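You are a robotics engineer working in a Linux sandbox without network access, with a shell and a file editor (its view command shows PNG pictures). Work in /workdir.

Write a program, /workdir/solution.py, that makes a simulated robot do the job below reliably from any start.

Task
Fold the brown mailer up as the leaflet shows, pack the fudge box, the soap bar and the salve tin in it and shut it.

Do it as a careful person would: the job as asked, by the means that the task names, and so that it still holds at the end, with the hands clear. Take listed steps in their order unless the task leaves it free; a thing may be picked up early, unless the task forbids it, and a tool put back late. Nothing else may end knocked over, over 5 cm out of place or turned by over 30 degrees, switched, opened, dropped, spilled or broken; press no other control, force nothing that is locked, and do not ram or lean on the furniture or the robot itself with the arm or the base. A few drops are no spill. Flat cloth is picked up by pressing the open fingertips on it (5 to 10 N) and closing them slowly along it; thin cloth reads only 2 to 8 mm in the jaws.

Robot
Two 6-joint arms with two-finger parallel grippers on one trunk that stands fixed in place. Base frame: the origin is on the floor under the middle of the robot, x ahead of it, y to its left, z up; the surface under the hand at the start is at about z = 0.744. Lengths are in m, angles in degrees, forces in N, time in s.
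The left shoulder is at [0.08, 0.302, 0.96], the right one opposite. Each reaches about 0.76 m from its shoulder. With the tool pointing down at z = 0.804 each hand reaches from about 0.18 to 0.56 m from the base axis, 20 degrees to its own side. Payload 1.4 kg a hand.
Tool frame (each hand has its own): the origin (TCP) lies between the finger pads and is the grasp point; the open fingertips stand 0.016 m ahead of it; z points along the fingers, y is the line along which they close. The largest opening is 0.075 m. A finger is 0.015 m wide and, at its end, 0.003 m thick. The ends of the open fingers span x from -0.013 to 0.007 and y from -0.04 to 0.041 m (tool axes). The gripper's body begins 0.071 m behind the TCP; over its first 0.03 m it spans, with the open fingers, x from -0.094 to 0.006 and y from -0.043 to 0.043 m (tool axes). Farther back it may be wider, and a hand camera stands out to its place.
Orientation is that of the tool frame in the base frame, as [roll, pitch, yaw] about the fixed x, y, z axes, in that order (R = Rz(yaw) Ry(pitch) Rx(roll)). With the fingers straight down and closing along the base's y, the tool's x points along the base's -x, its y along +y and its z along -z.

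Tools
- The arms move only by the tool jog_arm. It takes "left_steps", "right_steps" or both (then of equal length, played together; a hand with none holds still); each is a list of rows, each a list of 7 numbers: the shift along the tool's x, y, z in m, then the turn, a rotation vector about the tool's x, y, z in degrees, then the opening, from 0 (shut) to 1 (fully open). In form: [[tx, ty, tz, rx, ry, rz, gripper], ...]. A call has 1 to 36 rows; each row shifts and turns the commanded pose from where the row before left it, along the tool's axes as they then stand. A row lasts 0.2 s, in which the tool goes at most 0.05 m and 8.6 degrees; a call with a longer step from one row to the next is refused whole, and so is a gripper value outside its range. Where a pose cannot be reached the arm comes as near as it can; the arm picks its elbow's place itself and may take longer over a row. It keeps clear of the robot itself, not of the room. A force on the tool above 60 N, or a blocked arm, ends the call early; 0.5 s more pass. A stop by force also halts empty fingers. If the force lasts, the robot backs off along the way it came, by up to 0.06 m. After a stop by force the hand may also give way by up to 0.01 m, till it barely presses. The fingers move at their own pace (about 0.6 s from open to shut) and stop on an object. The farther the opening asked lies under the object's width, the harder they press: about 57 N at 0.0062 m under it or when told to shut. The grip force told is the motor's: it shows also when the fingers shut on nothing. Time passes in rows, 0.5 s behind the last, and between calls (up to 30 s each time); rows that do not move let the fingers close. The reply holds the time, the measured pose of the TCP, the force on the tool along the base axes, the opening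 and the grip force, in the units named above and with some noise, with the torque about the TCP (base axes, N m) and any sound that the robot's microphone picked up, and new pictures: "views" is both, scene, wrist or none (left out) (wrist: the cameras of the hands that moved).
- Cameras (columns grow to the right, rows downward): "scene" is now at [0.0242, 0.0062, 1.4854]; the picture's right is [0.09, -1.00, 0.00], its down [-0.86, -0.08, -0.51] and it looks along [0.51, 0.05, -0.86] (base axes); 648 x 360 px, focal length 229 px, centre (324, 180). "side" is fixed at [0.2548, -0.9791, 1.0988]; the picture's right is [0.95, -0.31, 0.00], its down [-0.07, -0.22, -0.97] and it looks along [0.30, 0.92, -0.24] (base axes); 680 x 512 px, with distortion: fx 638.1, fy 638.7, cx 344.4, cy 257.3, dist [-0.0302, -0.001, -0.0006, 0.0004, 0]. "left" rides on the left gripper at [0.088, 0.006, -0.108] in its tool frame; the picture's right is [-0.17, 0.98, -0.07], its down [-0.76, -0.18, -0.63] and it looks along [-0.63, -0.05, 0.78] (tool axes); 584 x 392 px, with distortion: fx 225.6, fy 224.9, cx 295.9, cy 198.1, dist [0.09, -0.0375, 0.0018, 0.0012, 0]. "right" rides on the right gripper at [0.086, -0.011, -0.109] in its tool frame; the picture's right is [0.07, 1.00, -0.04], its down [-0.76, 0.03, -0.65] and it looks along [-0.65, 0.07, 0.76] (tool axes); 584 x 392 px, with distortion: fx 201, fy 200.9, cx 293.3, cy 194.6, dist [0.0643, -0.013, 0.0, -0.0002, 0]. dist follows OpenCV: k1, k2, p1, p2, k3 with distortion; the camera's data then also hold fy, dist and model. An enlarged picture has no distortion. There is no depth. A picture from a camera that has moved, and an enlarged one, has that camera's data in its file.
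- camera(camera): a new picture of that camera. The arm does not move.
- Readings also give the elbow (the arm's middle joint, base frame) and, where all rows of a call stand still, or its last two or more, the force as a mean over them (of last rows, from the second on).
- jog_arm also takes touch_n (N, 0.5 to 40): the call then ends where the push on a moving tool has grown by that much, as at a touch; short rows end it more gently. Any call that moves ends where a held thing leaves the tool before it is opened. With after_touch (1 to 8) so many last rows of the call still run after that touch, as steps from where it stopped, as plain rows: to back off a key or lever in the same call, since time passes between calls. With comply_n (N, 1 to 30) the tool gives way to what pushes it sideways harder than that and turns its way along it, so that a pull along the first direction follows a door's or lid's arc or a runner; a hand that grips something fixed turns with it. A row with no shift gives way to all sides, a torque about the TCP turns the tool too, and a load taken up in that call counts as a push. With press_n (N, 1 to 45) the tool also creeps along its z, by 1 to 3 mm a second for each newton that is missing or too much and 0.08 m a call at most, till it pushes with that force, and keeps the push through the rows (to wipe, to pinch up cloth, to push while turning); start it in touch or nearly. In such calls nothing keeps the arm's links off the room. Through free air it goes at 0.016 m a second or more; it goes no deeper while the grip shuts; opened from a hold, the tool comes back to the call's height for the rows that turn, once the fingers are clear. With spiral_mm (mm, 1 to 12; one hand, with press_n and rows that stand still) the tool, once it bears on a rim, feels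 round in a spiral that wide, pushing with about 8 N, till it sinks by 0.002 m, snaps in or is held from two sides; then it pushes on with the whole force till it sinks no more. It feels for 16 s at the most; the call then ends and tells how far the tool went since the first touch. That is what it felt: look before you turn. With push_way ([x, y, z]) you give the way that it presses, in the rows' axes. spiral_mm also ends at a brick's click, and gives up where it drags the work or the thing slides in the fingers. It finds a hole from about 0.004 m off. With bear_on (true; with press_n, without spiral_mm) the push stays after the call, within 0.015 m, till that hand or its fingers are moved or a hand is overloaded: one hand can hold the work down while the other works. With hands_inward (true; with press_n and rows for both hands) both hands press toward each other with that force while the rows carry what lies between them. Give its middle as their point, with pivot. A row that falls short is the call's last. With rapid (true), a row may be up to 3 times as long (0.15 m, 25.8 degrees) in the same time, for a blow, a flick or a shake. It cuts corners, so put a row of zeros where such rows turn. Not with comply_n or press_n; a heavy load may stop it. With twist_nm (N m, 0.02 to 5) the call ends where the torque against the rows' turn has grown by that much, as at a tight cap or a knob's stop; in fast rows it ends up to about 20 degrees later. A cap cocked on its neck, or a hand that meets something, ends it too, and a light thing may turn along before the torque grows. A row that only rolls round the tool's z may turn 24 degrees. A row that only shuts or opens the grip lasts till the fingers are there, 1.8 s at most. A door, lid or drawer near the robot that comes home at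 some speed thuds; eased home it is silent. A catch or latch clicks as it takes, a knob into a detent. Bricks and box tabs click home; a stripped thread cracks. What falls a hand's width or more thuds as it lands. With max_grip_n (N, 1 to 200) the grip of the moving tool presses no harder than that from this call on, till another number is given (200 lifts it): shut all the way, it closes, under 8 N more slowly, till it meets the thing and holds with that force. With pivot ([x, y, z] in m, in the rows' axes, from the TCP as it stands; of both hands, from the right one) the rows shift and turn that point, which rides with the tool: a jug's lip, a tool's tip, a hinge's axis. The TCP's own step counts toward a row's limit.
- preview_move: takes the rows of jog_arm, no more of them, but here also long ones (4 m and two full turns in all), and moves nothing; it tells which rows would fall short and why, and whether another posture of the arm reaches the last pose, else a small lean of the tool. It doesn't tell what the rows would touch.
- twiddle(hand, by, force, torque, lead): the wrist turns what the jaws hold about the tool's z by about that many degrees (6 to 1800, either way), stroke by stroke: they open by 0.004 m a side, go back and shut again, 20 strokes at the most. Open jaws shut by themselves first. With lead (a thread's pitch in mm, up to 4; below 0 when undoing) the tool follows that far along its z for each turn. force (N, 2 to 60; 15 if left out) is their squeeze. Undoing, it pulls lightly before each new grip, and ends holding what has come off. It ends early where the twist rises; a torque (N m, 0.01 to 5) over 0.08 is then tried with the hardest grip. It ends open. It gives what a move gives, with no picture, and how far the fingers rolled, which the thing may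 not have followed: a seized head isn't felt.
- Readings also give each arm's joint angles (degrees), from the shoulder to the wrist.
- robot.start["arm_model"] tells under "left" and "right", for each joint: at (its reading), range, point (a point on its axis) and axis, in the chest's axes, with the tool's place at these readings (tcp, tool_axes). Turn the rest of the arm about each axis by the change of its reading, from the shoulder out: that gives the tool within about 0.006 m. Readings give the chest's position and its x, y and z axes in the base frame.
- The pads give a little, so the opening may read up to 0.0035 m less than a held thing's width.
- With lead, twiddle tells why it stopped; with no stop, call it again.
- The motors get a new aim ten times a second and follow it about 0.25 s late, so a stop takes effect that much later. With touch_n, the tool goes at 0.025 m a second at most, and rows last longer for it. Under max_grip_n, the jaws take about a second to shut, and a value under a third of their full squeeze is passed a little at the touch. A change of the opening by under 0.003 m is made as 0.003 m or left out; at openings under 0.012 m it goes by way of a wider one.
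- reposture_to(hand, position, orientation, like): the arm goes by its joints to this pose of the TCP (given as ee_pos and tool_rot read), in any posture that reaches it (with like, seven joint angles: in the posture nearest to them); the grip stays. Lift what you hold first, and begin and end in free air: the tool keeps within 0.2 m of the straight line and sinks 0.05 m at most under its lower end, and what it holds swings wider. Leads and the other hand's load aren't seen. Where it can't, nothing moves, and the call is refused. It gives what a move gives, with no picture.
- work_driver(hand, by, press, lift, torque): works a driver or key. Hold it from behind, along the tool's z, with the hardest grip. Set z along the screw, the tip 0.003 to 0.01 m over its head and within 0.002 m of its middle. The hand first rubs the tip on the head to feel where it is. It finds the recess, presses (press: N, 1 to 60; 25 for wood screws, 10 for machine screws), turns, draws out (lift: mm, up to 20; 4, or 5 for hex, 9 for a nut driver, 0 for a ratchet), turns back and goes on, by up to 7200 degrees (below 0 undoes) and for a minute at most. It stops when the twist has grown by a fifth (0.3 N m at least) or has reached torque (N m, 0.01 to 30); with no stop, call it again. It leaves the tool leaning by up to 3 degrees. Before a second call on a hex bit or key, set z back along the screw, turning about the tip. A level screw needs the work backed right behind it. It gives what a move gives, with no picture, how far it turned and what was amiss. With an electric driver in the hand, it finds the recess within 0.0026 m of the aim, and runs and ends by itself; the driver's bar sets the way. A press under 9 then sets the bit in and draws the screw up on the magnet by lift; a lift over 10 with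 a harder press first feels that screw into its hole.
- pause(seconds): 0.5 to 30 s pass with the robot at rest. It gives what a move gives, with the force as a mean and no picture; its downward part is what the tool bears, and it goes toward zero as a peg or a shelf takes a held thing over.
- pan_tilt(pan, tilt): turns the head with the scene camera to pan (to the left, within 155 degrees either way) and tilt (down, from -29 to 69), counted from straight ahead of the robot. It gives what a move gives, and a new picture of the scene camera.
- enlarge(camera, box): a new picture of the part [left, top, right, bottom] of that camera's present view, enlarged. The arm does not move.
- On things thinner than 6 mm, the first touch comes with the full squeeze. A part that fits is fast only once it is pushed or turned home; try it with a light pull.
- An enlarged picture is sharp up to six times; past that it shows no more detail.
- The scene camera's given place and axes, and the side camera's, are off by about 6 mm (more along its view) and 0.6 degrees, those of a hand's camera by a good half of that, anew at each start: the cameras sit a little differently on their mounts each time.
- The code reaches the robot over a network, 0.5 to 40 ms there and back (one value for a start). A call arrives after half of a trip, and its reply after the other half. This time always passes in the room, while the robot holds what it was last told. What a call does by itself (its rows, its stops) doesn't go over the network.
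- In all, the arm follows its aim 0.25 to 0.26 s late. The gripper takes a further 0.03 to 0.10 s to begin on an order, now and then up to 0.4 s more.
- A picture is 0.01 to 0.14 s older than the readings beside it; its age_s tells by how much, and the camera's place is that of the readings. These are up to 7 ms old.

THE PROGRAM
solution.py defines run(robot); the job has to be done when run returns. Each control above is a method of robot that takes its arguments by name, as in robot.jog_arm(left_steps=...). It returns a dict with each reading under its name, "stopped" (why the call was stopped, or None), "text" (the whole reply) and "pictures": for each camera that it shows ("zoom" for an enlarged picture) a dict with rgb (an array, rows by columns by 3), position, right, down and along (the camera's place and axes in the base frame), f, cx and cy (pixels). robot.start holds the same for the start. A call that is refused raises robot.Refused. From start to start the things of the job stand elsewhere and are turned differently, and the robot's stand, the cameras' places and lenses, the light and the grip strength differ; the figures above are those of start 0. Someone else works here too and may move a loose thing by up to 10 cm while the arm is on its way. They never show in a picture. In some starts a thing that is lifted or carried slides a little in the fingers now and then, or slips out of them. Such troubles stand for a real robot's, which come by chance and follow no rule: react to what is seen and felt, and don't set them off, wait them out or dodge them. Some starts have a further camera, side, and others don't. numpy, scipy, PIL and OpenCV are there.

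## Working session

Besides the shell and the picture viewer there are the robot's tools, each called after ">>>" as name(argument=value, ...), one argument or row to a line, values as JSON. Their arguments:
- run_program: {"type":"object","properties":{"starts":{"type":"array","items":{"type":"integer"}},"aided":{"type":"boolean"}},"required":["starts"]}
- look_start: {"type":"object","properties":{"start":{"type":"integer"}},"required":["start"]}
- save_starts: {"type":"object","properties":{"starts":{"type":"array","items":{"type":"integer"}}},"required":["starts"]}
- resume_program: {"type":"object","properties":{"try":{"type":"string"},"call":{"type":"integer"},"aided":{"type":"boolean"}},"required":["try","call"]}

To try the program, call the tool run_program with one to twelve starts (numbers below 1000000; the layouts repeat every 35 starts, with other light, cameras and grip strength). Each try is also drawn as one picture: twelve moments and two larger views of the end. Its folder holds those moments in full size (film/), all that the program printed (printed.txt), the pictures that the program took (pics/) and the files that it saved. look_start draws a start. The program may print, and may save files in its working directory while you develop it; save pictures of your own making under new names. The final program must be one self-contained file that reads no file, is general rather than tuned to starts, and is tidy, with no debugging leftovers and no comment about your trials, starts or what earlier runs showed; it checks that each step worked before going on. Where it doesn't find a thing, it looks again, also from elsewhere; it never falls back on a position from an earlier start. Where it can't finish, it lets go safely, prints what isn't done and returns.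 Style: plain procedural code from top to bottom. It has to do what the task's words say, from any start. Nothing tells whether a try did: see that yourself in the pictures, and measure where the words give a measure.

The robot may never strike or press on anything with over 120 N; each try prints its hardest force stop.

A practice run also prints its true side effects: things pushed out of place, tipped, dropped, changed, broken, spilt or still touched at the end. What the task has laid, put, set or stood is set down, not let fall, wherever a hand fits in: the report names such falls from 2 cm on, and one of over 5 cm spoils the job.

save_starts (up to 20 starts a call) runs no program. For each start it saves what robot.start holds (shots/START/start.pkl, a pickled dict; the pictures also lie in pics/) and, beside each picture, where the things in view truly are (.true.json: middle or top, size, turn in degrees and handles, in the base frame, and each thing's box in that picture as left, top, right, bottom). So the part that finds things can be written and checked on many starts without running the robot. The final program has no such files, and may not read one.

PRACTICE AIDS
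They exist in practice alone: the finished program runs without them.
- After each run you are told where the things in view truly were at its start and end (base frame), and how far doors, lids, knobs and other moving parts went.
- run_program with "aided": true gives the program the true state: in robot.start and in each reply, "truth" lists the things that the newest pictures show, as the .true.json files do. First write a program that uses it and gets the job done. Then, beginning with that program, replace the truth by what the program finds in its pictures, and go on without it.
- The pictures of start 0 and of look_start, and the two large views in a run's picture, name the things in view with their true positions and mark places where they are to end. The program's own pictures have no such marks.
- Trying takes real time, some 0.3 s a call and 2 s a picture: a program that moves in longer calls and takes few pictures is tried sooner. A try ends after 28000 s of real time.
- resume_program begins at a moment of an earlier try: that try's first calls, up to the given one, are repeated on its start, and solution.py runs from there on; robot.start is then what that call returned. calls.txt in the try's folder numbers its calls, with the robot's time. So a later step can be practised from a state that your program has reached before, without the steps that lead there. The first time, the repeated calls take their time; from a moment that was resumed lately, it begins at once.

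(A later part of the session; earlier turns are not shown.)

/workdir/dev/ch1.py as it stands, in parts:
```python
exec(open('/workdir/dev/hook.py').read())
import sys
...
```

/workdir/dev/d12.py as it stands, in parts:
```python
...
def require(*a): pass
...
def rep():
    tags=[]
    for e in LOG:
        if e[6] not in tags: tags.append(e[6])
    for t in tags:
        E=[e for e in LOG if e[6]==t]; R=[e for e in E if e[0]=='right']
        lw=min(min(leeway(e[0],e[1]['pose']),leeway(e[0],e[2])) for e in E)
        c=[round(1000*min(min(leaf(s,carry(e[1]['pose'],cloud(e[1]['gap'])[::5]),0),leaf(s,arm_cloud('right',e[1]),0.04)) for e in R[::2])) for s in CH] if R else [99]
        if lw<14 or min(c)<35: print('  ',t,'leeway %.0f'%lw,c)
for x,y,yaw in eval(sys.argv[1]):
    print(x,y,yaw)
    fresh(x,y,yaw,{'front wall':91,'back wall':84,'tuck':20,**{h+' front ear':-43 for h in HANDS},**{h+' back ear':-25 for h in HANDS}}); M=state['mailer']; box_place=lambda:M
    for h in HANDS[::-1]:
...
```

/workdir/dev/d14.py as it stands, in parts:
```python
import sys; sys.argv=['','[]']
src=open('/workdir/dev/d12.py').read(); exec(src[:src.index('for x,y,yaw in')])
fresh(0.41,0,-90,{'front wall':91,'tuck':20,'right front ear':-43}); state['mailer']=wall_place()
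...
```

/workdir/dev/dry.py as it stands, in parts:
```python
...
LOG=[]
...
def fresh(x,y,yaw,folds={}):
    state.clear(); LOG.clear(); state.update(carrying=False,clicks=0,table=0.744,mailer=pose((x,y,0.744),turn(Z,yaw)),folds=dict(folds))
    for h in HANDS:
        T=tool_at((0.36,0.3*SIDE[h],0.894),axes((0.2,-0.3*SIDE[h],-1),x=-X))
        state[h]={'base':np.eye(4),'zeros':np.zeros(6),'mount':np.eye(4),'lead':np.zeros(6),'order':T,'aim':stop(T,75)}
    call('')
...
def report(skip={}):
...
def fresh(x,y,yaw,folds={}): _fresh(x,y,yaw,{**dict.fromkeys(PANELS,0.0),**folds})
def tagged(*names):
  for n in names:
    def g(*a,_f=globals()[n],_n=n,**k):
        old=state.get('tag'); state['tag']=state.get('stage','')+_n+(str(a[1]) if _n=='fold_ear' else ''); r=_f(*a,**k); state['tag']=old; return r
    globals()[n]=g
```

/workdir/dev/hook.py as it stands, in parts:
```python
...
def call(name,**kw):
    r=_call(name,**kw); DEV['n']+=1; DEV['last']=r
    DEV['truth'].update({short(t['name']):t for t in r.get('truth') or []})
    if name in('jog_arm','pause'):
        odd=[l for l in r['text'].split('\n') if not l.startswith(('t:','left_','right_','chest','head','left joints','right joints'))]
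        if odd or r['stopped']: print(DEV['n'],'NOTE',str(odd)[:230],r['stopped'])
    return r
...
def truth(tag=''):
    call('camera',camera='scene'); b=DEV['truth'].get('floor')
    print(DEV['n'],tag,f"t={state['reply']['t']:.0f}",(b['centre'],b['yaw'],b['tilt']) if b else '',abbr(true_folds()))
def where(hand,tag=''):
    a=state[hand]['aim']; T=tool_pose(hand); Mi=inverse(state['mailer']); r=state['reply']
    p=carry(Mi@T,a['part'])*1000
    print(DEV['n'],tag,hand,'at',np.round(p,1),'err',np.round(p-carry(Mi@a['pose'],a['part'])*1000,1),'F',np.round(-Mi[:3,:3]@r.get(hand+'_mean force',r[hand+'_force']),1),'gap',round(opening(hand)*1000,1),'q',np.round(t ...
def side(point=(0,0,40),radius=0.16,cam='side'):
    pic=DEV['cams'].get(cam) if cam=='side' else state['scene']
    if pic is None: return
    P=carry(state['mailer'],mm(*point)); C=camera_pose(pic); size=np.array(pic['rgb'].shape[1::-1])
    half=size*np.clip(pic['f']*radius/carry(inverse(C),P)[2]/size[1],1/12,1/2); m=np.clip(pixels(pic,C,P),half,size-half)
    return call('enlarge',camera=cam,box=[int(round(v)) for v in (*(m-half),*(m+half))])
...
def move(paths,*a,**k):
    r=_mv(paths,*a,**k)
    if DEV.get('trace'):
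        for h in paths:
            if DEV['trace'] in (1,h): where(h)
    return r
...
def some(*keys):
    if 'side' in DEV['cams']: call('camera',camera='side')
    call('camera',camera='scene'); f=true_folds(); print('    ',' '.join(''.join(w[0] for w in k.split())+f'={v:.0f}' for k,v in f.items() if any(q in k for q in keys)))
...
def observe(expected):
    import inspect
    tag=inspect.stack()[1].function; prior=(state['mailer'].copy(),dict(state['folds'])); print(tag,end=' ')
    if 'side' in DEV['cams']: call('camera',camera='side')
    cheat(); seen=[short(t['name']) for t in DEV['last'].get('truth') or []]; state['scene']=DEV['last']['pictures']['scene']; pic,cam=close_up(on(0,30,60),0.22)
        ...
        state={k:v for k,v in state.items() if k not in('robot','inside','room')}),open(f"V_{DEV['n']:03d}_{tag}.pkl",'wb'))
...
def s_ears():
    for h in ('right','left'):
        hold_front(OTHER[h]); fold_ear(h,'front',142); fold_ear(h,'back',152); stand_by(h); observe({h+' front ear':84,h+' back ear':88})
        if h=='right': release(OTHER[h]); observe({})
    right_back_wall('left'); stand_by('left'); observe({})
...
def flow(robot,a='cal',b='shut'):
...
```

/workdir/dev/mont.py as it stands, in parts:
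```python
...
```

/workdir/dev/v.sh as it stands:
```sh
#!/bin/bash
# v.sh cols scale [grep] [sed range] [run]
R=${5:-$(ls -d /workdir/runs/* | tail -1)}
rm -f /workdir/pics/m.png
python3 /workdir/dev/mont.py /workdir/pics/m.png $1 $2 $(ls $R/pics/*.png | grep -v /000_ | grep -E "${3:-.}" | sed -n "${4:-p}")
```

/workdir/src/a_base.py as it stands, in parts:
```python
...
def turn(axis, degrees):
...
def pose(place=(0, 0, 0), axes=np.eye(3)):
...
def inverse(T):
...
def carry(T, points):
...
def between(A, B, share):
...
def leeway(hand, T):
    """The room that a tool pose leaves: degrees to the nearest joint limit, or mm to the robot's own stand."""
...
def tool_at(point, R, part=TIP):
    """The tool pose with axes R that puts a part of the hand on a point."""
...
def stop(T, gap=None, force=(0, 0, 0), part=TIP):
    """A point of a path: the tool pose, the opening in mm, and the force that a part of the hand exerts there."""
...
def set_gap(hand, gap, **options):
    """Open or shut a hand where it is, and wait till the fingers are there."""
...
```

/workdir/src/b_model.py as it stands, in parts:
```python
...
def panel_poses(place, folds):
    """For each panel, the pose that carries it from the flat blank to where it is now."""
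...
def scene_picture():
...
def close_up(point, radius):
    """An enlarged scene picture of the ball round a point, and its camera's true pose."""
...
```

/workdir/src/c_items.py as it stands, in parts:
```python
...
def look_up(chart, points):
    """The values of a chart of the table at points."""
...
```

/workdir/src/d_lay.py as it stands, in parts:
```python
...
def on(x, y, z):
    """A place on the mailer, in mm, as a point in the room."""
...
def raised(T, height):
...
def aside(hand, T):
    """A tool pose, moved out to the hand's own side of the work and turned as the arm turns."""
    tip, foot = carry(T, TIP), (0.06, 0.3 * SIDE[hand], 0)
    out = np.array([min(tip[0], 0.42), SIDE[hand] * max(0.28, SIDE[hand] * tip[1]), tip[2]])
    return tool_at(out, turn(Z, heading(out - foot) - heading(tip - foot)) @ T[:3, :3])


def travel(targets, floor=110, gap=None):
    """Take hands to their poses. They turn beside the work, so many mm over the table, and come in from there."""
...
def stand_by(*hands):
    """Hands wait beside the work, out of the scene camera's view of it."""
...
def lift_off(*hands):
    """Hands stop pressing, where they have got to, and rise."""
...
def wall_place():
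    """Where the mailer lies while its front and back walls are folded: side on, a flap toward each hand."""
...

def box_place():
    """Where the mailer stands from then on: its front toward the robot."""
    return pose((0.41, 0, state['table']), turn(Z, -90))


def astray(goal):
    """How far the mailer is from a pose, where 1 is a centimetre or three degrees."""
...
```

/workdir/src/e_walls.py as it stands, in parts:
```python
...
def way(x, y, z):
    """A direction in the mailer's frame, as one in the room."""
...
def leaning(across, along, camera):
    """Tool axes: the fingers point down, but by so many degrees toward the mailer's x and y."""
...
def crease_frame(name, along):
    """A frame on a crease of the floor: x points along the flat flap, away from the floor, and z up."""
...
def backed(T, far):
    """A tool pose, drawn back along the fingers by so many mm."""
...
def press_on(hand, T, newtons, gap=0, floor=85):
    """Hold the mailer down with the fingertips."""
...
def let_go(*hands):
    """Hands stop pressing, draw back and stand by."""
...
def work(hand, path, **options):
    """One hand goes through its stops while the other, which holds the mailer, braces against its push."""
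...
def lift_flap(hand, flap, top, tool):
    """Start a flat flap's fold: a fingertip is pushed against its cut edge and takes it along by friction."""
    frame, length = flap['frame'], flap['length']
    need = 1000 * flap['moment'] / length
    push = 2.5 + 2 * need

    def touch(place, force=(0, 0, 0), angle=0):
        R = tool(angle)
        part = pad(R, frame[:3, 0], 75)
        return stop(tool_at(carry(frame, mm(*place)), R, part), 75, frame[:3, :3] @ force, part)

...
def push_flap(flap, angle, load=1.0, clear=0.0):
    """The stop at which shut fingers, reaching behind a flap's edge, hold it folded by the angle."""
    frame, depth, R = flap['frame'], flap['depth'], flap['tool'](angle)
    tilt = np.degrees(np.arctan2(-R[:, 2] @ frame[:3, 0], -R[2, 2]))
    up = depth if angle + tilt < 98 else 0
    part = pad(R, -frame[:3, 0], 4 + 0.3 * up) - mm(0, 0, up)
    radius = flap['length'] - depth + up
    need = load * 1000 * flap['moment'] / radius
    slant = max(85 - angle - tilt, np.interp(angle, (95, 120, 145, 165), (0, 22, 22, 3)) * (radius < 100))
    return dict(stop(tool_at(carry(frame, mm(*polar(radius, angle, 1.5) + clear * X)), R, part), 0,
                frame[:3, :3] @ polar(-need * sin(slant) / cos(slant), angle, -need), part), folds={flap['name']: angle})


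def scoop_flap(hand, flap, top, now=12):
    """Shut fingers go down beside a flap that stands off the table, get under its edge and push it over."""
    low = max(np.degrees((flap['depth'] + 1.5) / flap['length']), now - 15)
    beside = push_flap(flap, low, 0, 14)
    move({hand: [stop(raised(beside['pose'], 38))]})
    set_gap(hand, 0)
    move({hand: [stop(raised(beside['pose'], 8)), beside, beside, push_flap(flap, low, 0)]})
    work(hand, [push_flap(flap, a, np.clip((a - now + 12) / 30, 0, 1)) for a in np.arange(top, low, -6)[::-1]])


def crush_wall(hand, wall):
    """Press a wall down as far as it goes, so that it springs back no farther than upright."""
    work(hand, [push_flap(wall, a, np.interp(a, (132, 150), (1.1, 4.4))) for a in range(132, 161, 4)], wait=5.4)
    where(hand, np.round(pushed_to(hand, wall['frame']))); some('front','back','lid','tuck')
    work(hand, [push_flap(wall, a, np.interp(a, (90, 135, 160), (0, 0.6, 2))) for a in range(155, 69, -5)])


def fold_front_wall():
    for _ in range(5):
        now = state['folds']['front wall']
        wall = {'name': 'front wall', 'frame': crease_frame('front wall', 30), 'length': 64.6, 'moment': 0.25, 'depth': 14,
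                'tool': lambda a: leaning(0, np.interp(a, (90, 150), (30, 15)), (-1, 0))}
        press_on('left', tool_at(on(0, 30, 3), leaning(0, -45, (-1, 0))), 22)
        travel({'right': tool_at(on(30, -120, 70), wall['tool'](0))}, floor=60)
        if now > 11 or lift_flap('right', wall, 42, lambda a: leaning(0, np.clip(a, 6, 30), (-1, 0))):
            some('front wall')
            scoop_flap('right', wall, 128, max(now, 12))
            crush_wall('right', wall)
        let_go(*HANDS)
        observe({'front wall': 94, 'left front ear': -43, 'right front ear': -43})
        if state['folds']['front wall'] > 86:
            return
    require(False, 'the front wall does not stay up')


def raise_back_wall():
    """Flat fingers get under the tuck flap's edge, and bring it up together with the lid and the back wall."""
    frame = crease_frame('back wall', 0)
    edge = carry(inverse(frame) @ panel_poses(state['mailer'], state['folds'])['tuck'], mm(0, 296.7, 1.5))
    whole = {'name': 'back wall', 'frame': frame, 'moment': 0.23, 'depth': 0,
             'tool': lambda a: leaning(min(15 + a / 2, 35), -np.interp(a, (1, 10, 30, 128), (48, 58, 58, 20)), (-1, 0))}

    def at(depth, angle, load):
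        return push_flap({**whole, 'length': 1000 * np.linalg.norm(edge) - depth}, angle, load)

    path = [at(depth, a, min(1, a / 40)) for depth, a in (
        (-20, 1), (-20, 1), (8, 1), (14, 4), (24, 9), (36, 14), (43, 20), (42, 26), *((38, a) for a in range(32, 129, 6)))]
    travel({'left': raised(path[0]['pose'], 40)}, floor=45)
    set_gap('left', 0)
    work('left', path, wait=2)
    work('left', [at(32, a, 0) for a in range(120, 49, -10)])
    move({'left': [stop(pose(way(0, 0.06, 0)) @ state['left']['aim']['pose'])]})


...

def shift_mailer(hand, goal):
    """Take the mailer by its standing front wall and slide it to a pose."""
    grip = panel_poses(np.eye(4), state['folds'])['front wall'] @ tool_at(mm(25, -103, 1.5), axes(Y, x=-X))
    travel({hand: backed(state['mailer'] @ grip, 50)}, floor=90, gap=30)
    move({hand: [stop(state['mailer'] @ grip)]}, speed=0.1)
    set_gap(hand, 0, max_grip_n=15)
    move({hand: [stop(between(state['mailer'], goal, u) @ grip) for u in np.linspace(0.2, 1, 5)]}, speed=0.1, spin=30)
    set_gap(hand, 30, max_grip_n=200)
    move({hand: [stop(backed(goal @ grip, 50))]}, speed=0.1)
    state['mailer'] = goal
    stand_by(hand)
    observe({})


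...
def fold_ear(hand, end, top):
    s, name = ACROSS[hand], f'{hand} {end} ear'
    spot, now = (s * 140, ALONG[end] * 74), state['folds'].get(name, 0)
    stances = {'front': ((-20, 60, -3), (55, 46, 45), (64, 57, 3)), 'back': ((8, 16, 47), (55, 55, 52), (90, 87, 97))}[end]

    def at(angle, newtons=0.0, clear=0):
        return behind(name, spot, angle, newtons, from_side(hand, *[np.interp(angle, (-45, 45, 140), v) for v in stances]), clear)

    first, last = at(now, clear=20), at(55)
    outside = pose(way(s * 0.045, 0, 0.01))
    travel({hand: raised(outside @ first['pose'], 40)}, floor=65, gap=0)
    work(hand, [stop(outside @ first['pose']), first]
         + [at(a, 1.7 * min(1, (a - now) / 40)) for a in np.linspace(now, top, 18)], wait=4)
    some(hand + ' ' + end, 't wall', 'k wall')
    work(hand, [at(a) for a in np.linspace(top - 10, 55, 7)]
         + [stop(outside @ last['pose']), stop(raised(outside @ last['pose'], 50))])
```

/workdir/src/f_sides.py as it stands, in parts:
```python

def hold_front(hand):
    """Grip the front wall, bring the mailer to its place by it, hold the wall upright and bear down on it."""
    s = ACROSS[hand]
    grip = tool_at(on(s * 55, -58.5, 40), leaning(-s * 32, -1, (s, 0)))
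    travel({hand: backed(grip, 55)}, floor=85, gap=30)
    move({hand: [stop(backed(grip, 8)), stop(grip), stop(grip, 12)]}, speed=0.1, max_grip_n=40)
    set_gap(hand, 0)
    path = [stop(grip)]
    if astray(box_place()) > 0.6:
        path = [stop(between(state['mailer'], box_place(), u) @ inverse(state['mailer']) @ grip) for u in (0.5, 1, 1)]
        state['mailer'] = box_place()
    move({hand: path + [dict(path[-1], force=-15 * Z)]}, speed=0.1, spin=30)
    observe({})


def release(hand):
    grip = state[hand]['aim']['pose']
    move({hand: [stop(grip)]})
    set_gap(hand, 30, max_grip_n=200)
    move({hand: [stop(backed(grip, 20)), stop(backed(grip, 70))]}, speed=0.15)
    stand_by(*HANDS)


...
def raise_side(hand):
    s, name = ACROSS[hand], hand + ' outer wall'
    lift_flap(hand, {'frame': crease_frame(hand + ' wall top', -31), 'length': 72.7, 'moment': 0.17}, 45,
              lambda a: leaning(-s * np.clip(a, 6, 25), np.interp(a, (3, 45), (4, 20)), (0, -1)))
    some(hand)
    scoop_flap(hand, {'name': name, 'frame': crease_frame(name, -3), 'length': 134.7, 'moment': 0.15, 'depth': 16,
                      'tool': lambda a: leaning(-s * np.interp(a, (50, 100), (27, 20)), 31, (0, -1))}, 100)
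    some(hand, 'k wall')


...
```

```bash
cd /workdir && python3 - <<'E'
p='src/e_walls.py'; s=open(p).read()
s=s.replace("""    radius = flap['length'] - depth + up
""","""    radius = flap['reach'](angle) - depth + up
""").replace("(0, 22, 22, 3)) * (radius < 100))","(0, 22, 22, 3)))").replace("(flap['depth'] + 1.5) / flap['length'])","(flap['depth'] + 1.5) / flap['reach'](0))")
a=s.index("def crush_wall"); b=s.index("def shift_mailer")
s=s[:a]+'''def crush_wall(hand, wall, top):
    """Press a wall down to an angle and keep it there a while, so that it springs back no farther than upright."""
    load = 3.2
    work(hand, [push_flap(wall, a, np.interp(a, (134, 150), (1.1, load))) for a in np.linspace(136, top, 6)])
    for _ in range(5):
        load = np.clip(load + 0.12 * (top - pushed_to(hand, wall['frame'])[0]), 2, 5.5)
        work(hand, [push_flap(wall, top, load)], wait=0.6)
        print('   crush', np.round(pushed_to(hand, wall['frame'])), round(load, 1), end='')
    some('front','back','lid','tuck')
    work(hand, [push_flap({**wall, 'reach': lambda a: wall['reach'](top)}, a, np.interp(a, (90, 135, 160), (0, 0.6, 2)))
                for a in range(top - 5, 62, -5)])


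def fold_front_wall():
    for _ in range(5):
        now = state['folds']['front wall']
        wall = {'name': 'front wall', 'frame': crease_frame('front wall', 20), 'moment': 0.25, 'depth': 14,
                'reach': lambda a: 64.6, 'tool': lambda a: leaning(0, np.interp(a, (90, 150), (30, 15)), (-1, 0))}
        press_on('left', tool_at(on(10, 30, 3), leaning(0, -45, (-1, 0))), 26)
        travel({'right': tool_at(on(20, -120, 70), wall['tool'](0))}, floor=60)
        if now > 11 or lift_flap('right', wall, 42, lambda a: leaning(0, np.clip(a, 6, 30), (-1, 0))):
            some('front wall')
            scoop_flap('right', wall, 130, max(now, 12))
            crush_wall('right', wall, 156)
        let_go(*HANDS)
        observe({'front wall': 91, 'left front ear': -29, 'right front ear': -29})
        if state['folds']['front wall'] > 84:
            return
    require(False, 'the front wall does not stay up')


def raise_back_wall():
    """Flat fingers get under the tuck flap, bring the lid and the back wall up by it, and slide down to the wall."""
    frame = crease_frame('back wall', 0)
    x, _, z = 1000 * carry(inverse(frame) @ panel_poses(state['mailer'], state['folds'])['tuck'], mm(0, 296.7, 1.5))
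    edge, now = np.hypot(x, z), state['folds']['back wall']
    track = ((0, edge + 20), (1, edge - 8), (4, edge - 14), (9, edge - 24), (14, edge - 36), (20, edge - 43),
             (32, edge - 38), (90, edge - 38), (110, 160), (122, 110), (133, 54))
    wall = {'name': 'back wall', 'frame': frame, 'moment': 0.24, 'depth': 0, 'reach': lambda a: np.interp(a, *zip(*track)),
            'tool': lambda a: leaning(np.interp(a, (0, 40, 100, 135), (15, 35, 35, 22)),
                                      -np.interp(a, (1, 10, 30, 128, 150), (48, 58, 58, 22, 15)), (-1, 0))}
    angles = [a for a in (1, 4, 9, 14, *range(20, 99, 6), *range(103, 134, 3)) if a > now - 14]
    first = push_flap(wall, angles[0], 0, 28)
    travel({'left': pose(way(0, 0.002 * max(0, now - 10), 0.04)) @ first['pose']}, floor=45)
    set_gap('left', 0)
    work('left', [first, first] + [push_flap(wall, a, np.clip((a - now) / 40, 0, 1)) for a in angles])
    crush_wall('left', wall, 152)


def fold_back_wall():
    for _ in range(6):
        if astray(wall_place()) > 2.5:
            shift_mailer('right', wall_place())
        folds = state['folds']
        if 4 * folds['back wall'] + 3 * folds['lid'] + folds['tuck'] < 14:
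            press_on('right', tool_at(on(10, 150, 3), leaning(5, 40, (-1, 0))), 26, floor=90)
            lift_flap('left', {'frame': crease_frame('tuck', 0), 'reach': lambda a: 58.1, 'moment': 0.25}, 42,
                      lambda a: leaning(0, -np.clip(a, 6, 30), (-1, 0)))
            lift_off(*HANDS)
            stand_by(*HANDS)
            observe({'tuck': 20})
        press_on('right', tool_at(on(209, -15, 3), leaning(4, 23, (-0.18, -1))), 30, gap=38, floor=90)
        raise_back_wall()
        let_go(*HANDS)
        observe({'back wall': 88, 'left back ear': -20, 'right back ear': -20, 'lid': 0})
        if state['folds']['back wall'] > 83:
            return
    require(False, 'the back wall does not stay up')


'''+s[b:]
s=s.replace("frame, length = flap['frame'], flap['length']","frame, length = flap['frame'], flap['reach'](0)")
s=s.replace("""    first, last = at(now, clear=20), at(55)
    outside = pose(way(s * 0.045, 0, 0.01))
    travel({hand: raised(outside @ first['pose'], 40)}, floor=65, gap=0)
    work(hand, [stop(outside @ first['pose']), first]
         + [at(""","""    first, last = at(now, clear=27), at(55)
    outside = pose(way(s * 0.045, 0, 0.01))
    travel({hand: pose(way(s * 0.04, 0, 0.04)) @ first['pose']}, floor=65, gap=0)
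    work(hand, [stop(pose(way(s * 0.02, 0, 0.01)) @ first['pose']), first]
         + [at(""")
open(p,'w').write(s)
p='src/f_sides.py'; s=open(p).read()
s=s.replace("'length': 72.7,","'reach': lambda a: 72.7,").replace("""'length': 134.7, 'moment': 0.15, 'depth': 16,
""","""'moment': 0.15, 'depth': 16,
                      'reach': lambda a: np.interp(a, (8, 26, 70, 100), (133, 121, 124, 128)),
""")
a=s.index("def hold_front"); b=s.index("def release")
s=s[:a]+'''def slide(hand, goal):
    """The hand that grips the front wall brings the mailer to a pose, and bears down on it there."""
    path = [stop(state[hand]['aim']['pose'])]
    if astray(goal) > 0.6:
        path += [stop(between(state['mailer'], goal, u) @ inverse(state['mailer']) @ path[0]['pose']) for u in (0.5, 1, 1)]
        state['mailer'] = goal
    move({hand: path + [dict(path[-1], force=-15 * Z)]}, speed=0.1, spin=30)
    observe({'front wall': 91})


def hold_front(hand):
    """Grip the front wall near one end, and hold it upright."""
    s = ACROSS[hand]
    upright = tool_at(on(s * 55, -58.5, 40), leaning(-s * 32, -1, (s, 0)))
    grip = pose(way(0, -0.05 * cos(state['folds']['front wall']), 0)) @ upright
    travel({hand: backed(grip, 55)}, floor=85, gap=30)
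    move({hand: [stop(backed(grip, 8)), stop(grip), stop(upright, 12)]}, speed=0.1, max_grip_n=40)
    set_gap(hand, 0)
    slide(hand, box_place())


'''+s[b:]
open(p,'w').write(s)
p='src/d_lay.py'; s=open(p).read()
s=s.replace('''def box_place():
    """Where the mailer stands from then on: its front toward the robot."""
    return pose((0.41, 0, state['table']), turn(Z, -90))''','''def box_place(nearer=0.0):
    """Where the mailer stands from then on: its front toward the robot."""
    return pose((0.41 - nearer, 0, state['table']), turn(Z, -90))''')
open(p,'w').write(s)
p='dev/hook.py'; s=open(p).read()
s=s.replace("fold_ear(h,'front',142); fold_ear(h,'back',152); stand_by(h); observe({h+' front ear':84,h+' back ear':88})","""fold_ear(h,'front',142); stand_by(h); observe({h+' front ear':85})
        near=np.clip(0.2-look_up('room',on(240,0,0)),0,0.04)
        if h=='right' and near>0: slide('left',box_place(near))
        fold_ear(h,'back',152); stand_by(h); observe({h+' back ear':88,'back wall':75})""")
open(p,'w').write(s)
E
cat > dev/d15.py <<'E'
import sys; sys.argv=['','[]']
src=open('/workdir/dev/d12.py').read(); exec(src[:src.index('for x,y,yaw in')])
def pushed_to(h,f): return (45,100) if state[h]['aim']['gap']>50 else (152,54)
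tagged('raise_back_wall','crush_wall')
fresh(0,0,0); state['mailer']=wall_place(); fold_front_wall(); state['stage']='b '; fold_back_wall(); print(); rep(); report()
fresh(0,0,0,{'front wall':91,'back wall':58,'tuck':20}); state['mailer']=wall_place(); fold_back_wall(); print(); report()
fresh(0.41,0,-90,{'front wall':91,'back wall':84,'tuck':20,**{h+' front ear':-30 for h in HANDS},**{h+' back ear':-22 for h in HANDS}})
hold_front('left'); fold_ear('right','front',142); stand_by('right'); state['folds']['right front ear']=85; slide('left',box_place(0.04)); fold_ear('right','back',152); rep(); report()
E
python3 dev/d15.py | grep -v "crush \["
```

```text
   b fold_back_wall leeway 8 [62, 16]
   b raise_back_wall leeway 14 [62, 25]
   b crush_wall leeway 24 [62, 25]
fold_front_wall left 76 leeway 35 [13, 47, 81, 53, 45, -1] hands 67 table 21 {'floor': 7}
fold_front_wall right 85 leeway 37 [-10, 8, 112, 51, 72, -7] hands 67 table 34 {'front wall': 10}
crush_wall right 47 leeway 56 [29, 42, 97, 31, 81, 43] hands 40 table 64 {}
crush_wall left 47 leeway 44 [24, 64, 90, 26, 66, 9] hands 40 table 21 {'floor': 7}
b fold_back_wall right 98 leeway 23 [20, 70, 43, 49, 74, -43] hands 62 table 27 {'lid': 7, 'right inner wall': 10, 'right front tab': 11}
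b fold_back_wall left 65 leeway 8 [-3, 46, 63, 80, 62, -19] hands 62 table 41 {'tuck': 11}
b raise_back_wall left 38 leeway 14 [-9, 38, 77, 74, 62, -20] hands 107 table 12 {'tuck': 0}
b raise_back_wall right 31 leeway 24 [20, 83, 50, 56, 77, -43] hands 107 table 43 {'right inner wall': 10, 'right front tab': 11}
b crush_wall left 44 leeway 38 [19, 29, 137, -34, 59, 34] hands 102 table 50 {}
b crush_wall right 44 leeway 24 [20, 83, 50, 55, 76, -43] hands 102 table 43 {'right inner wall': 10, 'right front tab': 11}
fold_back_wall right 35 leeway 23 [20, 70, 43, 49, 74, -43] hands 235 table 43 {'right inner wall': 10, 'right front tab': 11}
raise_back_wall left 32 leeway 30 [-22, 18, 107, 43, 32, -13] hands 107 table 74 {'tuck': 0}
raise_back_wall right 24 leeway 24 [20, 83, 50, 56, 77, -43] hands 107 table 43 {'right inner wall': 10, 'right front tab': 11}
crush_wall left 44 leeway 38 [19, 29, 137, -34, 59, 34] hands 102 table 50 {'back wall': 0, 'lid': 0, 'tuck': 0, 'left wing': 0, 'ARM lid': 1, 'ARM tuck': -40, 'ARM left wing': 0}
crush_wall right 44 leeway 24 [20, 83, 50, 55, 76, -43] hands 102 table 43 {'right inner wall': 10, 'right front tab': 11}
fold_back_wall left 13 leeway 20 [-22, -1, 155, -15, 49, 21] hands 163 table 50 {'back wall': 0, 'lid': 0, 'tuck': 0, 'left wing': 0, 'ARM tuck': -7, 'ARM left wing': 11}
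   fold_earfront leeway 1 [141, 121]
   fold_earback leeway 20 [38, 0]
hold_front left 20 leeway 37 [-10, 8, 112, 51, 72, -7] hands 272 table 70 {'front wall': 0, 'left front ear': 11}
fold_earfront right 80 leeway 1 [-28, 24, 134, 33, 37, -41] hands 54 table 9 {'front wall': 10, 'right front ear': 0, 'right inner wall': 6, 'right front tab': 6, 'right wing': 11}
fold_earfront left 74 leeway 53 [32, 30, 122, 23, 67, -53] hands 54 table 70 {'front wall': 0, 'left front ear': 12}
None right 3 leeway 20 [-12, 2, 155, -20, 69, 29] hands 200 table 87 {}
None left 9 leeway 44 [36, 23, 131, 17, 69, -49] hands 235 table 70 {'front wall': 0, 'left front ear': 11, 'ARM tuck': -3}
fold_earback right 58 leeway 20 [-12, 2, 155, -20, 69, 29] hands 41 table 14 {'right front ear': 0, 'right back ear': 0, 'right wing': 8}
fold_earback left 51 leeway 43 [36, 23, 132, 18, 67, -49] hands 41 table 70 {'front wall': 0, 'left front ear': 12}
```

```bash
cd /workdir && cat > dev/d16.py <<'E'
import sys; sys.argv=['','[]']
src=open('/workdir/dev/d12.py').read(); exec(src[:src.index('for x,y,yaw in')].replace("if lw<14 or min(c)<35","if t=='fold_earback'"))
for x,y,yaw in ((0.41,0,-90),(0.38,0,-98),(0.38,0.03,-98),(0.39,0.03,-102),(0.37,0.05,-90),(0.37,0.07,-95),(0.35,0.03,-90)):
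    fresh(x,y,yaw,{'front wall':91,'back wall':84,'tuck':20,'right front ear':85,**{h+' back ear':-22 for h in HANDS}}); M=state['mailer']; box_place=lambda:M
    hold_front('left'); fold_ear('right','back',152); print(x,y,yaw,end=''); rep()
for x in (0.41,0.42):
  for e in (-43,-30,-20):
    fresh(x,0,-90,{'front wall':91,'back wall':84,'tuck':20,'right front ear':e}); M=state['mailer']; hold_front('left'); LOG.clear(); fold_ear('right','front',142); L=[round(min(leeway('right',a['pose']),leeway('right',o))) for h,a,o,*_ in LOG if h=='right']; print(x,e,L[:32])
E
python3 dev/d16.py
```

```text
0.41 0 -90   fold_earback leeway 33 [6, -10]
0.38 0 -98   fold_earback leeway 24 [48, 25]
0.38 0.03 -98   fold_earback leeway 23 [60, 14]
0.39 0.03 -102   fold_earback leeway 20 [62, 20]
0.37 0.05 -90   fold_earback leeway 28 [56, 6]
0.37 0.07 -95   fold_earback leeway 21 [74, 19]
0.35 0.03 -90   fold_earback leeway 26 [64, 13]
0.41 -43 [37, 39, 40, 27, 12, 35, 35, 34, 33, 34, 34, 34, 35, 36, 37, 38, 35, 32, 30, 27, 26, 24, 23, 22, 22, 21, 23, 26, 28, 30, 32, 34]
0.41 -30 [37, 43, 27, 1, 25, 34, 34, 35, 34, 35, 36, 38, 38, 35, 32, 30, 28, 26, 25, 23, 22, 22, 21, 24, 26, 28, 30, 32, 34, 36, 38, 40]
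0.41 -20 [37, 47, 25, -4, 15, 35, 36, 37, 36, 38, 33, 29, 25, 23, 22, 22, 24, 26, 28, 30, 32, 34, 36, 38, 40, 41, 43, 45, 46, 48, 49, 48]
0.42 -43 [37, 38, 39, 35, 24, 35, 35, 34, 33, 34, 34, 34, 35, 36, 37, 39, 38, 35, 32, 30, 28, 26, 25, 24, 24, 24, 26, 28, 30, 32, 35, 37]
0.42 -30 [37, 43, 35, 12, 35, 34, 34, 34, 34, 35, 36, 38, 39, 38, 35, 32, 30, 28, 27, 26, 25, 24, 24, 26, 28, 30, 32, 35, 37, 39, 41, 43]
0.42 -20 [37, 46, 32, 7, 26, 35, 36, 37, 36, 39, 35, 31, 28, 25, 24, 24, 26, 28, 30, 32, 34, 36, 38, 40, 42, 44, 46, 47, 49, 50, 49, 47]
```

```bash
cd /workdir && python3 - <<'E'
p='src/d_lay.py'; s=open(p).read()
s=s.replace('''def box_place(nearer=0.0):
    """Where the mailer stands from then on: its front toward the robot."""
    return pose((0.41 - nearer, 0, state['table']), turn(Z, -90))''','''def box_place(x=0.41, yaw=-90):
    """Where the mailer stands from then on: its front toward the robot."""
    return pose((x, 0, state['table']), turn(Z, yaw))''').replace("min(tip[0], 0.42)","np.clip(tip[0], 0.35, 0.42)")
open(p,'w').write(s)
p='dev/hook.py'; s=open(p).read()
s=s.replace("""        near=np.clip(0.2-look_up('room',on(240,0,0)),0,0.04)
        if h=='right' and near>0: slide('left',box_place(near))""","""        if h=='right' and look_up('room',on(240,0,0))<0.2: slide('left',box_place(0.38,-98))""")
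open(p,'w').write(s)
E
python3 dev/d16.py | tail -6 | cut -c1-60
cat > solution.py <<'E'
exec(open('/workdir/dev/hook.py').read())
def run(robot):
    globals()['where']=lambda *a,**k:None
    flow(robot,'front')
E
cat > dev/L.sh <<'E'
#!/bin/bash
# L.sh run [from] [to]
sed -n "/${2:-.}/,/${3:-NEVER}/p" /workdir/runs/$1/log.txt | sed 's/ cheat: moved//; s/ [a-z]*=-\?0\b//g; s/ real=.*//' | cut -c1-${4:-190}
E
chmod +x dev/L.sh
```

```text
0.41 -43 [37, 39, 39, 34, 35, 35, 34, 33, 34, 34, 34, 35, 36
0.41 -30 [37, 44, 46, 34, 35, 35, 34, 35, 34, 35, 36, 38, 38
0.41 -20 [37, 48, 47, 35, 35, 35, 36, 37, 36, 38, 33, 29, 25
0.42 -43 [37, 39, 38, 35, 35, 35, 34, 33, 34, 34, 34, 35, 36
0.42 -30 [37, 43, 46, 34, 35, 34, 34, 34, 34, 35, 36, 38, 39
0.42 -20 [37, 47, 47, 35, 35, 35, 36, 37, 36, 39, 35, 31, 28
```

>>> resume_program(
  try="101_start22",
  call=124,
  aided=true,
)

```text
start 22: the program ran to its end; ended at 474 s after 204 calls; force stops 0; side effects: farm box front is still touched; farm box left inner is still touched; picture: runs/102_start22/film.png
truly, at the start (base frame, m): brown mailer middle [0.429, -0.048, 0.733], turned 60.0 degrees; fudge box middle [0.386, 0.473, 0.742], turned 120.0 degrees; brown mailer inside top [0.426, -0.046, 0.734], turned 60.0 degrees; soap bar middle [0.32, 0.276, 0.741], turned -49.0 degrees; salve tin middle [0.387, -0.388, 0.741], turned 167.0 degrees; brown mailer right lid wing middle [0.328, 0.14, 0.733], turned to 0.0 degrees (shut 90.0, open 0.0); brown mailer right back ear middle [0.413, 0.102, 0.733], turned to 0.0 degrees (shut 90.0, open 0.0); brown mailer lid middle [0.273, 0.044, 0.733], turned to -0.0 degrees (shut 90.0, open 0.0); brown mailer back wall middle [0.35, -0.002, 0.733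], turned to -0.0 degrees (shut 90.0, open 0.0); brown mailer right wall top middle [0.513, 0.096, 0.733], turned to 0.0 degrees (shut 90.0, open 0.0); brown mailer right outer wall middle [0.495, 0.065, 0.733], turned to -0.0 degrees (shut 90.0, open 0.0); brown mailer right inner wall middle [0.531, 0.126, 0.733], turned to 0.0 degrees (shut 90.0, open 0.0); brown mailer tuck flap middle [0.198, 0.087, 0.733], turned to -0.0 degrees (shut 90.0, open 0.0); brown mailer left back ear middle [0.29, -0.107, 0.733], turned to 0.0 degrees (shut 90.0, open 0.0); brown mailer left lid wing middle [0.216, -0.052, 0.733], turned to 0.0 degrees (shut 90.0, open 0.0); brown mailer left outer wall middle [0.363, -0.161, 0.733], turned to -0.0 degrees (shut 90.0, open 0.0)
truly, at the end (base frame, m): brown mailer middle [0.423, 0.003, 0.733], turned -90.0 degrees; fudge box middle [0.386, 0.473, 0.742], turned 120.0 degrees; brown mailer inside top [0.427, 0.003, 0.734], turned -90.0 degrees; soap bar middle [0.506, 0.456, 0.741], turned -50.0 degrees; salve tin middle [0.387, -0.388, 0.741], turned 167.0 degrees; brown mailer right front ear middle [0.39, -0.096, 0.765], turned to 82.3 degrees (shut 90.0, open 0.0); brown mailer front wall middle [0.363, 0.003, 0.765], turned to 88.1 degrees (shut 90.0, open 0.0); brown mailer left inner wall middle [0.422, 0.121, 0.812], turned to 69.3 degrees (shut 90.0, open 0.0); brown mailer left front ear middle [0.389, 0.098, 0.765], turned to 88.8 degrees (shut 90.0, open 0.0); brown mailer left wall top middle [0.422, 0.143, 0.787], turned to 15.3 degrees (shut 90.0, open 0.0); brown mailer right outer wall middle [0.424, -0.128, 0.733], turned to 0.1 degrees (shut 90.0, open 0.0); brown mailer right back ear middle [0.463, -0.091,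 0.768], turned to 92.2 degrees (shut 90.0, open 0.0); brown mailer left outer wall middle [0.422, 0.122, 0.758], turned to 51.6 degrees (shut 90.0, open 0.0); brown mailer left back ear middle [0.462, 0.099, 0.768], turned to 88.8 degrees (shut 90.0, open 0.0); brown mailer right wall top middle [0.425, -0.164, 0.733], turned to -0.3 degrees (shut 90.0, open 0.0); brown mailer left lid wing middle [0.506, 0.115, 0.853], turned to 0.1 degrees (shut 90.0, open 0.0)
truly, parts that move: brown mailer right lid wing turns from 90 (shut) to 0 (open) degrees: 0 at the start, 0 to 0.1 on the way, 0.1 at the end; brown mailer right back ear turns from 90 (shut) to 0 (open) degrees: 0 at the start, -13.5 to 159.6 on the way, 92.2 at the end; brown mailer lid turns from 90 (shut) to 0 (open) degrees: -0 at the start, -0 to 8.2 on the way, 0.3 at the end; brown mailer back wall turns from 90 (shut) to 0 (open) degrees: -0 at the start, -0 to 144.9 on the way, 77 at the end; brown mailer right wall top turns from 90 (shut) to 0 (open) degrees: 0 at the start, -0.4 to 0 on the way, -0.3 at the end; brown mailer right outer wall turns from 90 (shut) to 0 (open) degrees: -0 at the start, -0 to 0.2 on the way, 0.1 at the end; brown mailer right inner wall turns from 90 (shut) to 0 (open) degrees: 0 at the start, 0 to 0.4 on the way, 0.3 at the end; brown mailer tuck flap turns from 90 (shut) to 0 (open) degrees: -0 at the start, -0 to 50.3 on the way, 22.8 at the end
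FAILED one RuntimeError('the tabs of the left wall did not click home') ['s_one:118', 'sidew:117', 'latch_side:90', 'require:95']
```

```bash
cd /workdir && dev/L.sh 102_start22
```

```text
resumed /workdir/runs/101_start22/S_laid.pkl
     fw=30
   crush [160.  49.] 2.7   crush [159.  49.] 2.3   crush [159.  50.] 2.0   crush [159.  50.] 2.0   crush [159.  50.] 2.0     rfe=-73 fw=159 lfe=-73
fold_front_wall 155 t=226 [-0.5 -0.9] 0.6 fw=94 lfe=-41 rfe=-41
SAVED front at call 157 t=227
fold_back_wall 168 t=247 [-0.9  5.5] 0.5 fw=94 t=22 lfe=-41 rfe=-41
   crush [147.  64.] 4.3   crush [149.  62.] 5.0   crush [150.  62.] 5.4   crush [150.  62.] 5.5   crush [151.  62.] 5.5     rbe=-11 l=2 bw=144 t=22 lbe=-11 rfe=-41 fw=94 lfe=-41
fold_back_wall 187 t=279 [-1.7 -3.7] 1.8 fw=94 bw=83 l=1 t=23 lfe=-41 lbe=-1 rfe=-41 rbe=-1
   crush [146.  65.] 4.4   crush [148.  64.] 5.2   crush [149.  63.] 5.5   crush [150.  63.] 5.5   crush [151.  64.] 5.5     rbe=-14 l=8 bw=145 t=23 lbe=-14 rfe=-41 fw=93 lfe=-41
fold_back_wall 206 t=308 [0.5 0.6] 0.7 fw=93 bw=85 l=1 t=23 lfe=-41 lbe=-2 rfe=-41 rbe=-2
SAVED back at call 208 t=309
shift_mailer 217 t=322 [-1.5  2.5] 0.4 fw=93 bw=80 t=23 lfe=-41 lbe=-2 rfe=-41 rbe=-2
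SAVED B at call 219 t=323
slide 225 t=332 [ 1.3 -2.3] -0.0 fw=91 bw=78 t=23 lfe=-40 lbe=-2 rfe=-40 rbe=-2
     bw=78 rfe=157 fw=91
s_ears 235 t=353 [-5.   5.4] 1.2 fw=91 bw=78 t=23 lfe=-40 lbe=-2 rfe=91 rbe=-2
     rbe=160 bw=72 fw=91
s_ears 245 t=368 [ 1.8 -2.9] -1.7 fw=91 bw=72 t=23 lfe=-40 lbe=-2 rfe=82 rbe=92
s_ears 252 t=373 [1.6 0. ] 0.8 fw=91 bw=72 t=23 lfe=-40 lbe=-2 rfe=82 rbe=92
slide 259 t=381 [-1.2 -1.3] 0.4 fw=91 bw=72 t=23 lfe=-40 lbe=-2 rfe=82 rbe=92
     bw=72 fw=90 lfe=154
s_ears 269 t=401 [4.3 3.8] -0.7 fw=90 bw=72 t=23 lfe=89 lbe=-2 rfe=82 rbe=92
     bw=70 lbe=154 fw=90
s_ears 279 t=416 [-1.2 -2.4] 1.3 fw=91 bw=70 t=23 lfe=82 lbe=89 rfe=82 rbe=92
s_ears 285 t=423 [1.4 0.9] -1.0 fw=91 bw=70 t=23 lfe=82 lbe=89 rfe=82 rbe=92
SAVED ears at call 287 t=424
     lbe=89 lwt=3 lfe=82 liw=25
     bw=70 lbe=89 low=81 lwt=10 lfe=89 liw=41
     bw=72 lbe=91 low=91 fw=89 lwt=25 lfe=100 liw=114
     bw=72 lbe=91 low=91 fw=89 lwt=26 lfe=100 liw=113
     bw=73 lbe=92 low=91 fw=88 lwt=26 lfe=100 liw=111
     bw=75 lbe=92 low=91 fw=88 lwt=28 lfe=98 liw=113
     bw=76 lbe=90 low=90 fw=88 lwt=32 lfe=90 liw=115
     bw=77 lbe=88 low=57 fw=88 lwt=20 lfe=89 liw=94
FAILED one RuntimeError('the tabs of the left wall did not click home') ['s_one:118', 'sidew:117', 'latch_side:90', 'require:95']
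```

```bash
cd /workdir && cat > solution.py <<'E'
exec(open('/workdir/dev/hook.py').read())
def some(*a):
    where('left'); where('right'); print([l for l in state['reply']['text'].split('\n') if 'left' in l]); truth(); call('camera',camera='left'); call('camera',camera='right'); side((0,0,50),0.2); scene_picture(); close_up(on(0,0,50),0.22)
def run(robot):
    flow(robot,'back','back')
E
sed -i 's/if state\[.folds.\]\[.back wall.\] > 83/if state["folds"]["back wall"] > 80/' src/e_walls.py
```

```text
(no output)
```

>>> resume_program(
  try="102_start22",
  call=157,
  aided=true,
)

```text
start 22: the program ran to its end; ended at 280 s after 36 calls; force stops 0; side effects: none; picture: runs/103_start22/film.png
truly, at the start (base frame, m): brown mailer middle [0.429, -0.048, 0.733], turned 60.0 degrees; fudge box middle [0.386, 0.473, 0.742], turned 120.0 degrees; brown mailer inside top [0.426, -0.046, 0.734], turned 60.0 degrees; soap bar middle [0.32, 0.276, 0.741], turned -49.0 degrees; salve tin middle [0.387, -0.388, 0.741], turned 167.0 degrees; brown mailer right lid wing middle [0.328, 0.14, 0.733], turned to 0.0 degrees (shut 90.0, open 0.0); brown mailer right back ear middle [0.413, 0.102, 0.733], turned to 0.0 degrees (shut 90.0, open 0.0); brown mailer lid middle [0.273, 0.044, 0.733], turned to -0.0 degrees (shut 90.0, open 0.0); brown mailer back wall middle [0.35, -0.002, 0.733], turned to -0.0 degrees (shut 90.0, open 0.0); brown mailer right wall top middle [0.513, 0.096, 0.733], turned to 0.0 degrees (shut 90.0, open 0.0); brown mailer right outer wall middle [0.495, 0.065, 0.733], turned to -0.0 degrees (shut 90.0, open 0.0); brown mailer right inner wall middle [0.531, 0.126, 0.733], turned to 0.0 degrees (shut 90.0,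 open 0.0); brown mailer tuck flap middle [0.198, 0.087, 0.733], turned to -0.0 degrees (shut 90.0, open 0.0); brown mailer left back ear middle [0.29, -0.107, 0.733], turned to 0.0 degrees (shut 90.0, open 0.0); brown mailer left lid wing middle [0.216, -0.052, 0.733], turned to 0.0 degrees (shut 90.0, open 0.0); brown mailer left outer wall middle [0.363, -0.161, 0.733], turned to -0.0 degrees (shut 90.0, open 0.0)
truly, at the end (base frame, m): brown mailer middle [0.381, -0.015, 0.733], turned -10.0 degrees; brown mailer inside top [0.381, -0.011, 0.734], turned -10.0 degrees; soap bar middle [0.506, 0.456, 0.741], turned -50.0 degrees; salve tin middle [0.387, -0.388, 0.741], turned 167.0 degrees; brown mailer right front ear middle [0.482, -0.107, 0.765], turned to -40.6 degrees (shut 90.0, open 0.0); brown mailer front wall middle [0.371, -0.071, 0.765], turned to 93.5 degrees (shut 90.0, open 0.0); brown mailer left lid wing middle [0.283, 0.076, 0.855], turned to 0.1 degrees (shut 90.0, open 0.0); brown mailer lid middle [0.393, 0.058, 0.854], turned to 1.1 degrees (shut 90.0, open 0.0); brown mailer left back ear middle [0.272, 0.068, 0.763], turned to -0.9 degrees (shut 90.0, open 0.0); brown mailer tuck flap middle [0.393, 0.056, 0.939], turned to 22.2 degrees (shut 90.0, open 0.0); brown mailer back wall middle [0.391, 0.048, 0.765], turned to 82.7 degrees (shut 90.0, open 0.0); brown mailer left front ear middle [0.255, -0.069, 0.765], turned to -40.6 degrees (shut 90.0, open 0.0); brown mailer right outer wall middle [0.51, -0.036, 0.733], turned to 0.0 degrees (shut 90.0, open 0.0); brown mailer right wall top middle [0.545, -0.042, 0.733], turned to -0.3 degrees (shut 90.0, open 0.0); brown mailer right inner wall middle [0.58, -0.048, 0.733], turned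 to 0.2 degrees (shut 90.0, open 0.0); brown mailer right lid wing middle [0.503, 0.039, 0.855], turned to 0.1 degrees (shut 90.0, open 0.0)
truly, parts that move: brown mailer right lid wing turns from 90 (shut) to 0 (open) degrees: 0 at the start, 0 to 0.1 on the way, 0.1 at the end; brown mailer right back ear turns from 90 (shut) to 0 (open) degrees: 0 at the start, -11.3 to 0 on the way, -0.9 at the end; brown mailer lid turns from 90 (shut) to 0 (open) degrees: -0 at the start, -0 to 1.9 on the way, 1.1 at the end; brown mailer back wall turns from 90 (shut) to 0 (open) degrees: -0 at the start, -0 to 143.6 on the way, 82.7 at the end; brown mailer right wall top turns from 90 (shut) to 0 (open) degrees: 0 at the start, -0.4 to 0 on the way, -0.3 at the end; brown mailer right outer wall turns from 90 (shut) to 0 (open) degrees: -0 at the start, -0 to 0.1 on the way, 0 at the end; brown mailer right inner wall turns from 90 (shut) to 0 (open) degrees: 0 at the start, 0 to 0.4 on the way, 0.2 at the end; brown mailer tuck flap turns from 90 (shut) to 0 (open) degrees: -0 at the start, -0 to 48.9 on the way, 22.2 at the end
```

```bash
cd /workdir && dev/L.sh 103_start22 . NEVER 700; dev/v.sh 3 0.8 'left|right|zoom' '3,7p'
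```

```text
resumed /workdir/runs/102_start22/S_front.pkl
163 58 46 left at [ -0.5 278.1  42.9] err [-0.5  7.  -6.8] F [ -1.6 -10.9  -4.8] gap 75.0 q [  0.  46.  86.  55.  62. -13.]
fold_back_wall 168 t=247 [-1.   4.8] 0.2 fw=94 t=22 lfe=-41 rfe=-41
   crush [147.  65.] 4.3   crush [149.  63.] 5.0   crush [150.  63.] 5.4   crush [151.  63.] 5.5   crush [151.  63.] 5.5180  left at [-11.1   4.1  31.9] err [-11.1  -7.9   3.7] F [  1.6  -5.4 -28.2] gap 0.0 q [ 40.  35. 112.   9.  85.  32.]
180  right at [201.2 -11.   -9.2] err [ -7.8   4.  -12.2] F [  0.    3.3 -29.8] gap 37.7 q [ 22.  79.  33.  54.  73. -44.]
['left_ee_pos: [0.3671, -0.0048, 0.7811]', 'left_tool_rot: [-161.2, 21.1, 170.8]', 'left_force: [-1.3, 5.7, 28.3]', 'left_mean force: [-0.4, 5.64, 28.19]', 'left_moment: [-0.04, 0.05, 0.0]', 'left_opening: 0.0', 'left_grasp_force: 40.4', 'left_joint angles: [39.7, 34.3, 0.0, 111.5, 6.8, 84.0, 28.5]', 'left_elbow: [0.1899, 0.1921, 1.1781]', "left joints allow a turn about the tool's z of: [150.0, -90.0]"]
181  t=271 ([0.383, -0.015, 0.733], -9.0, 0) rbe=-11 l=2 bw=144 t=22 lbe=-11 rfe=-41 fw=94 lfe=-41
fold_back_wall 191 t=279 [-1.7 -4.5] 2.0 fw=94 bw=83 l=1 t=22 lfe=-41 rfe=-41
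SAVED back at call 193 t=280
```

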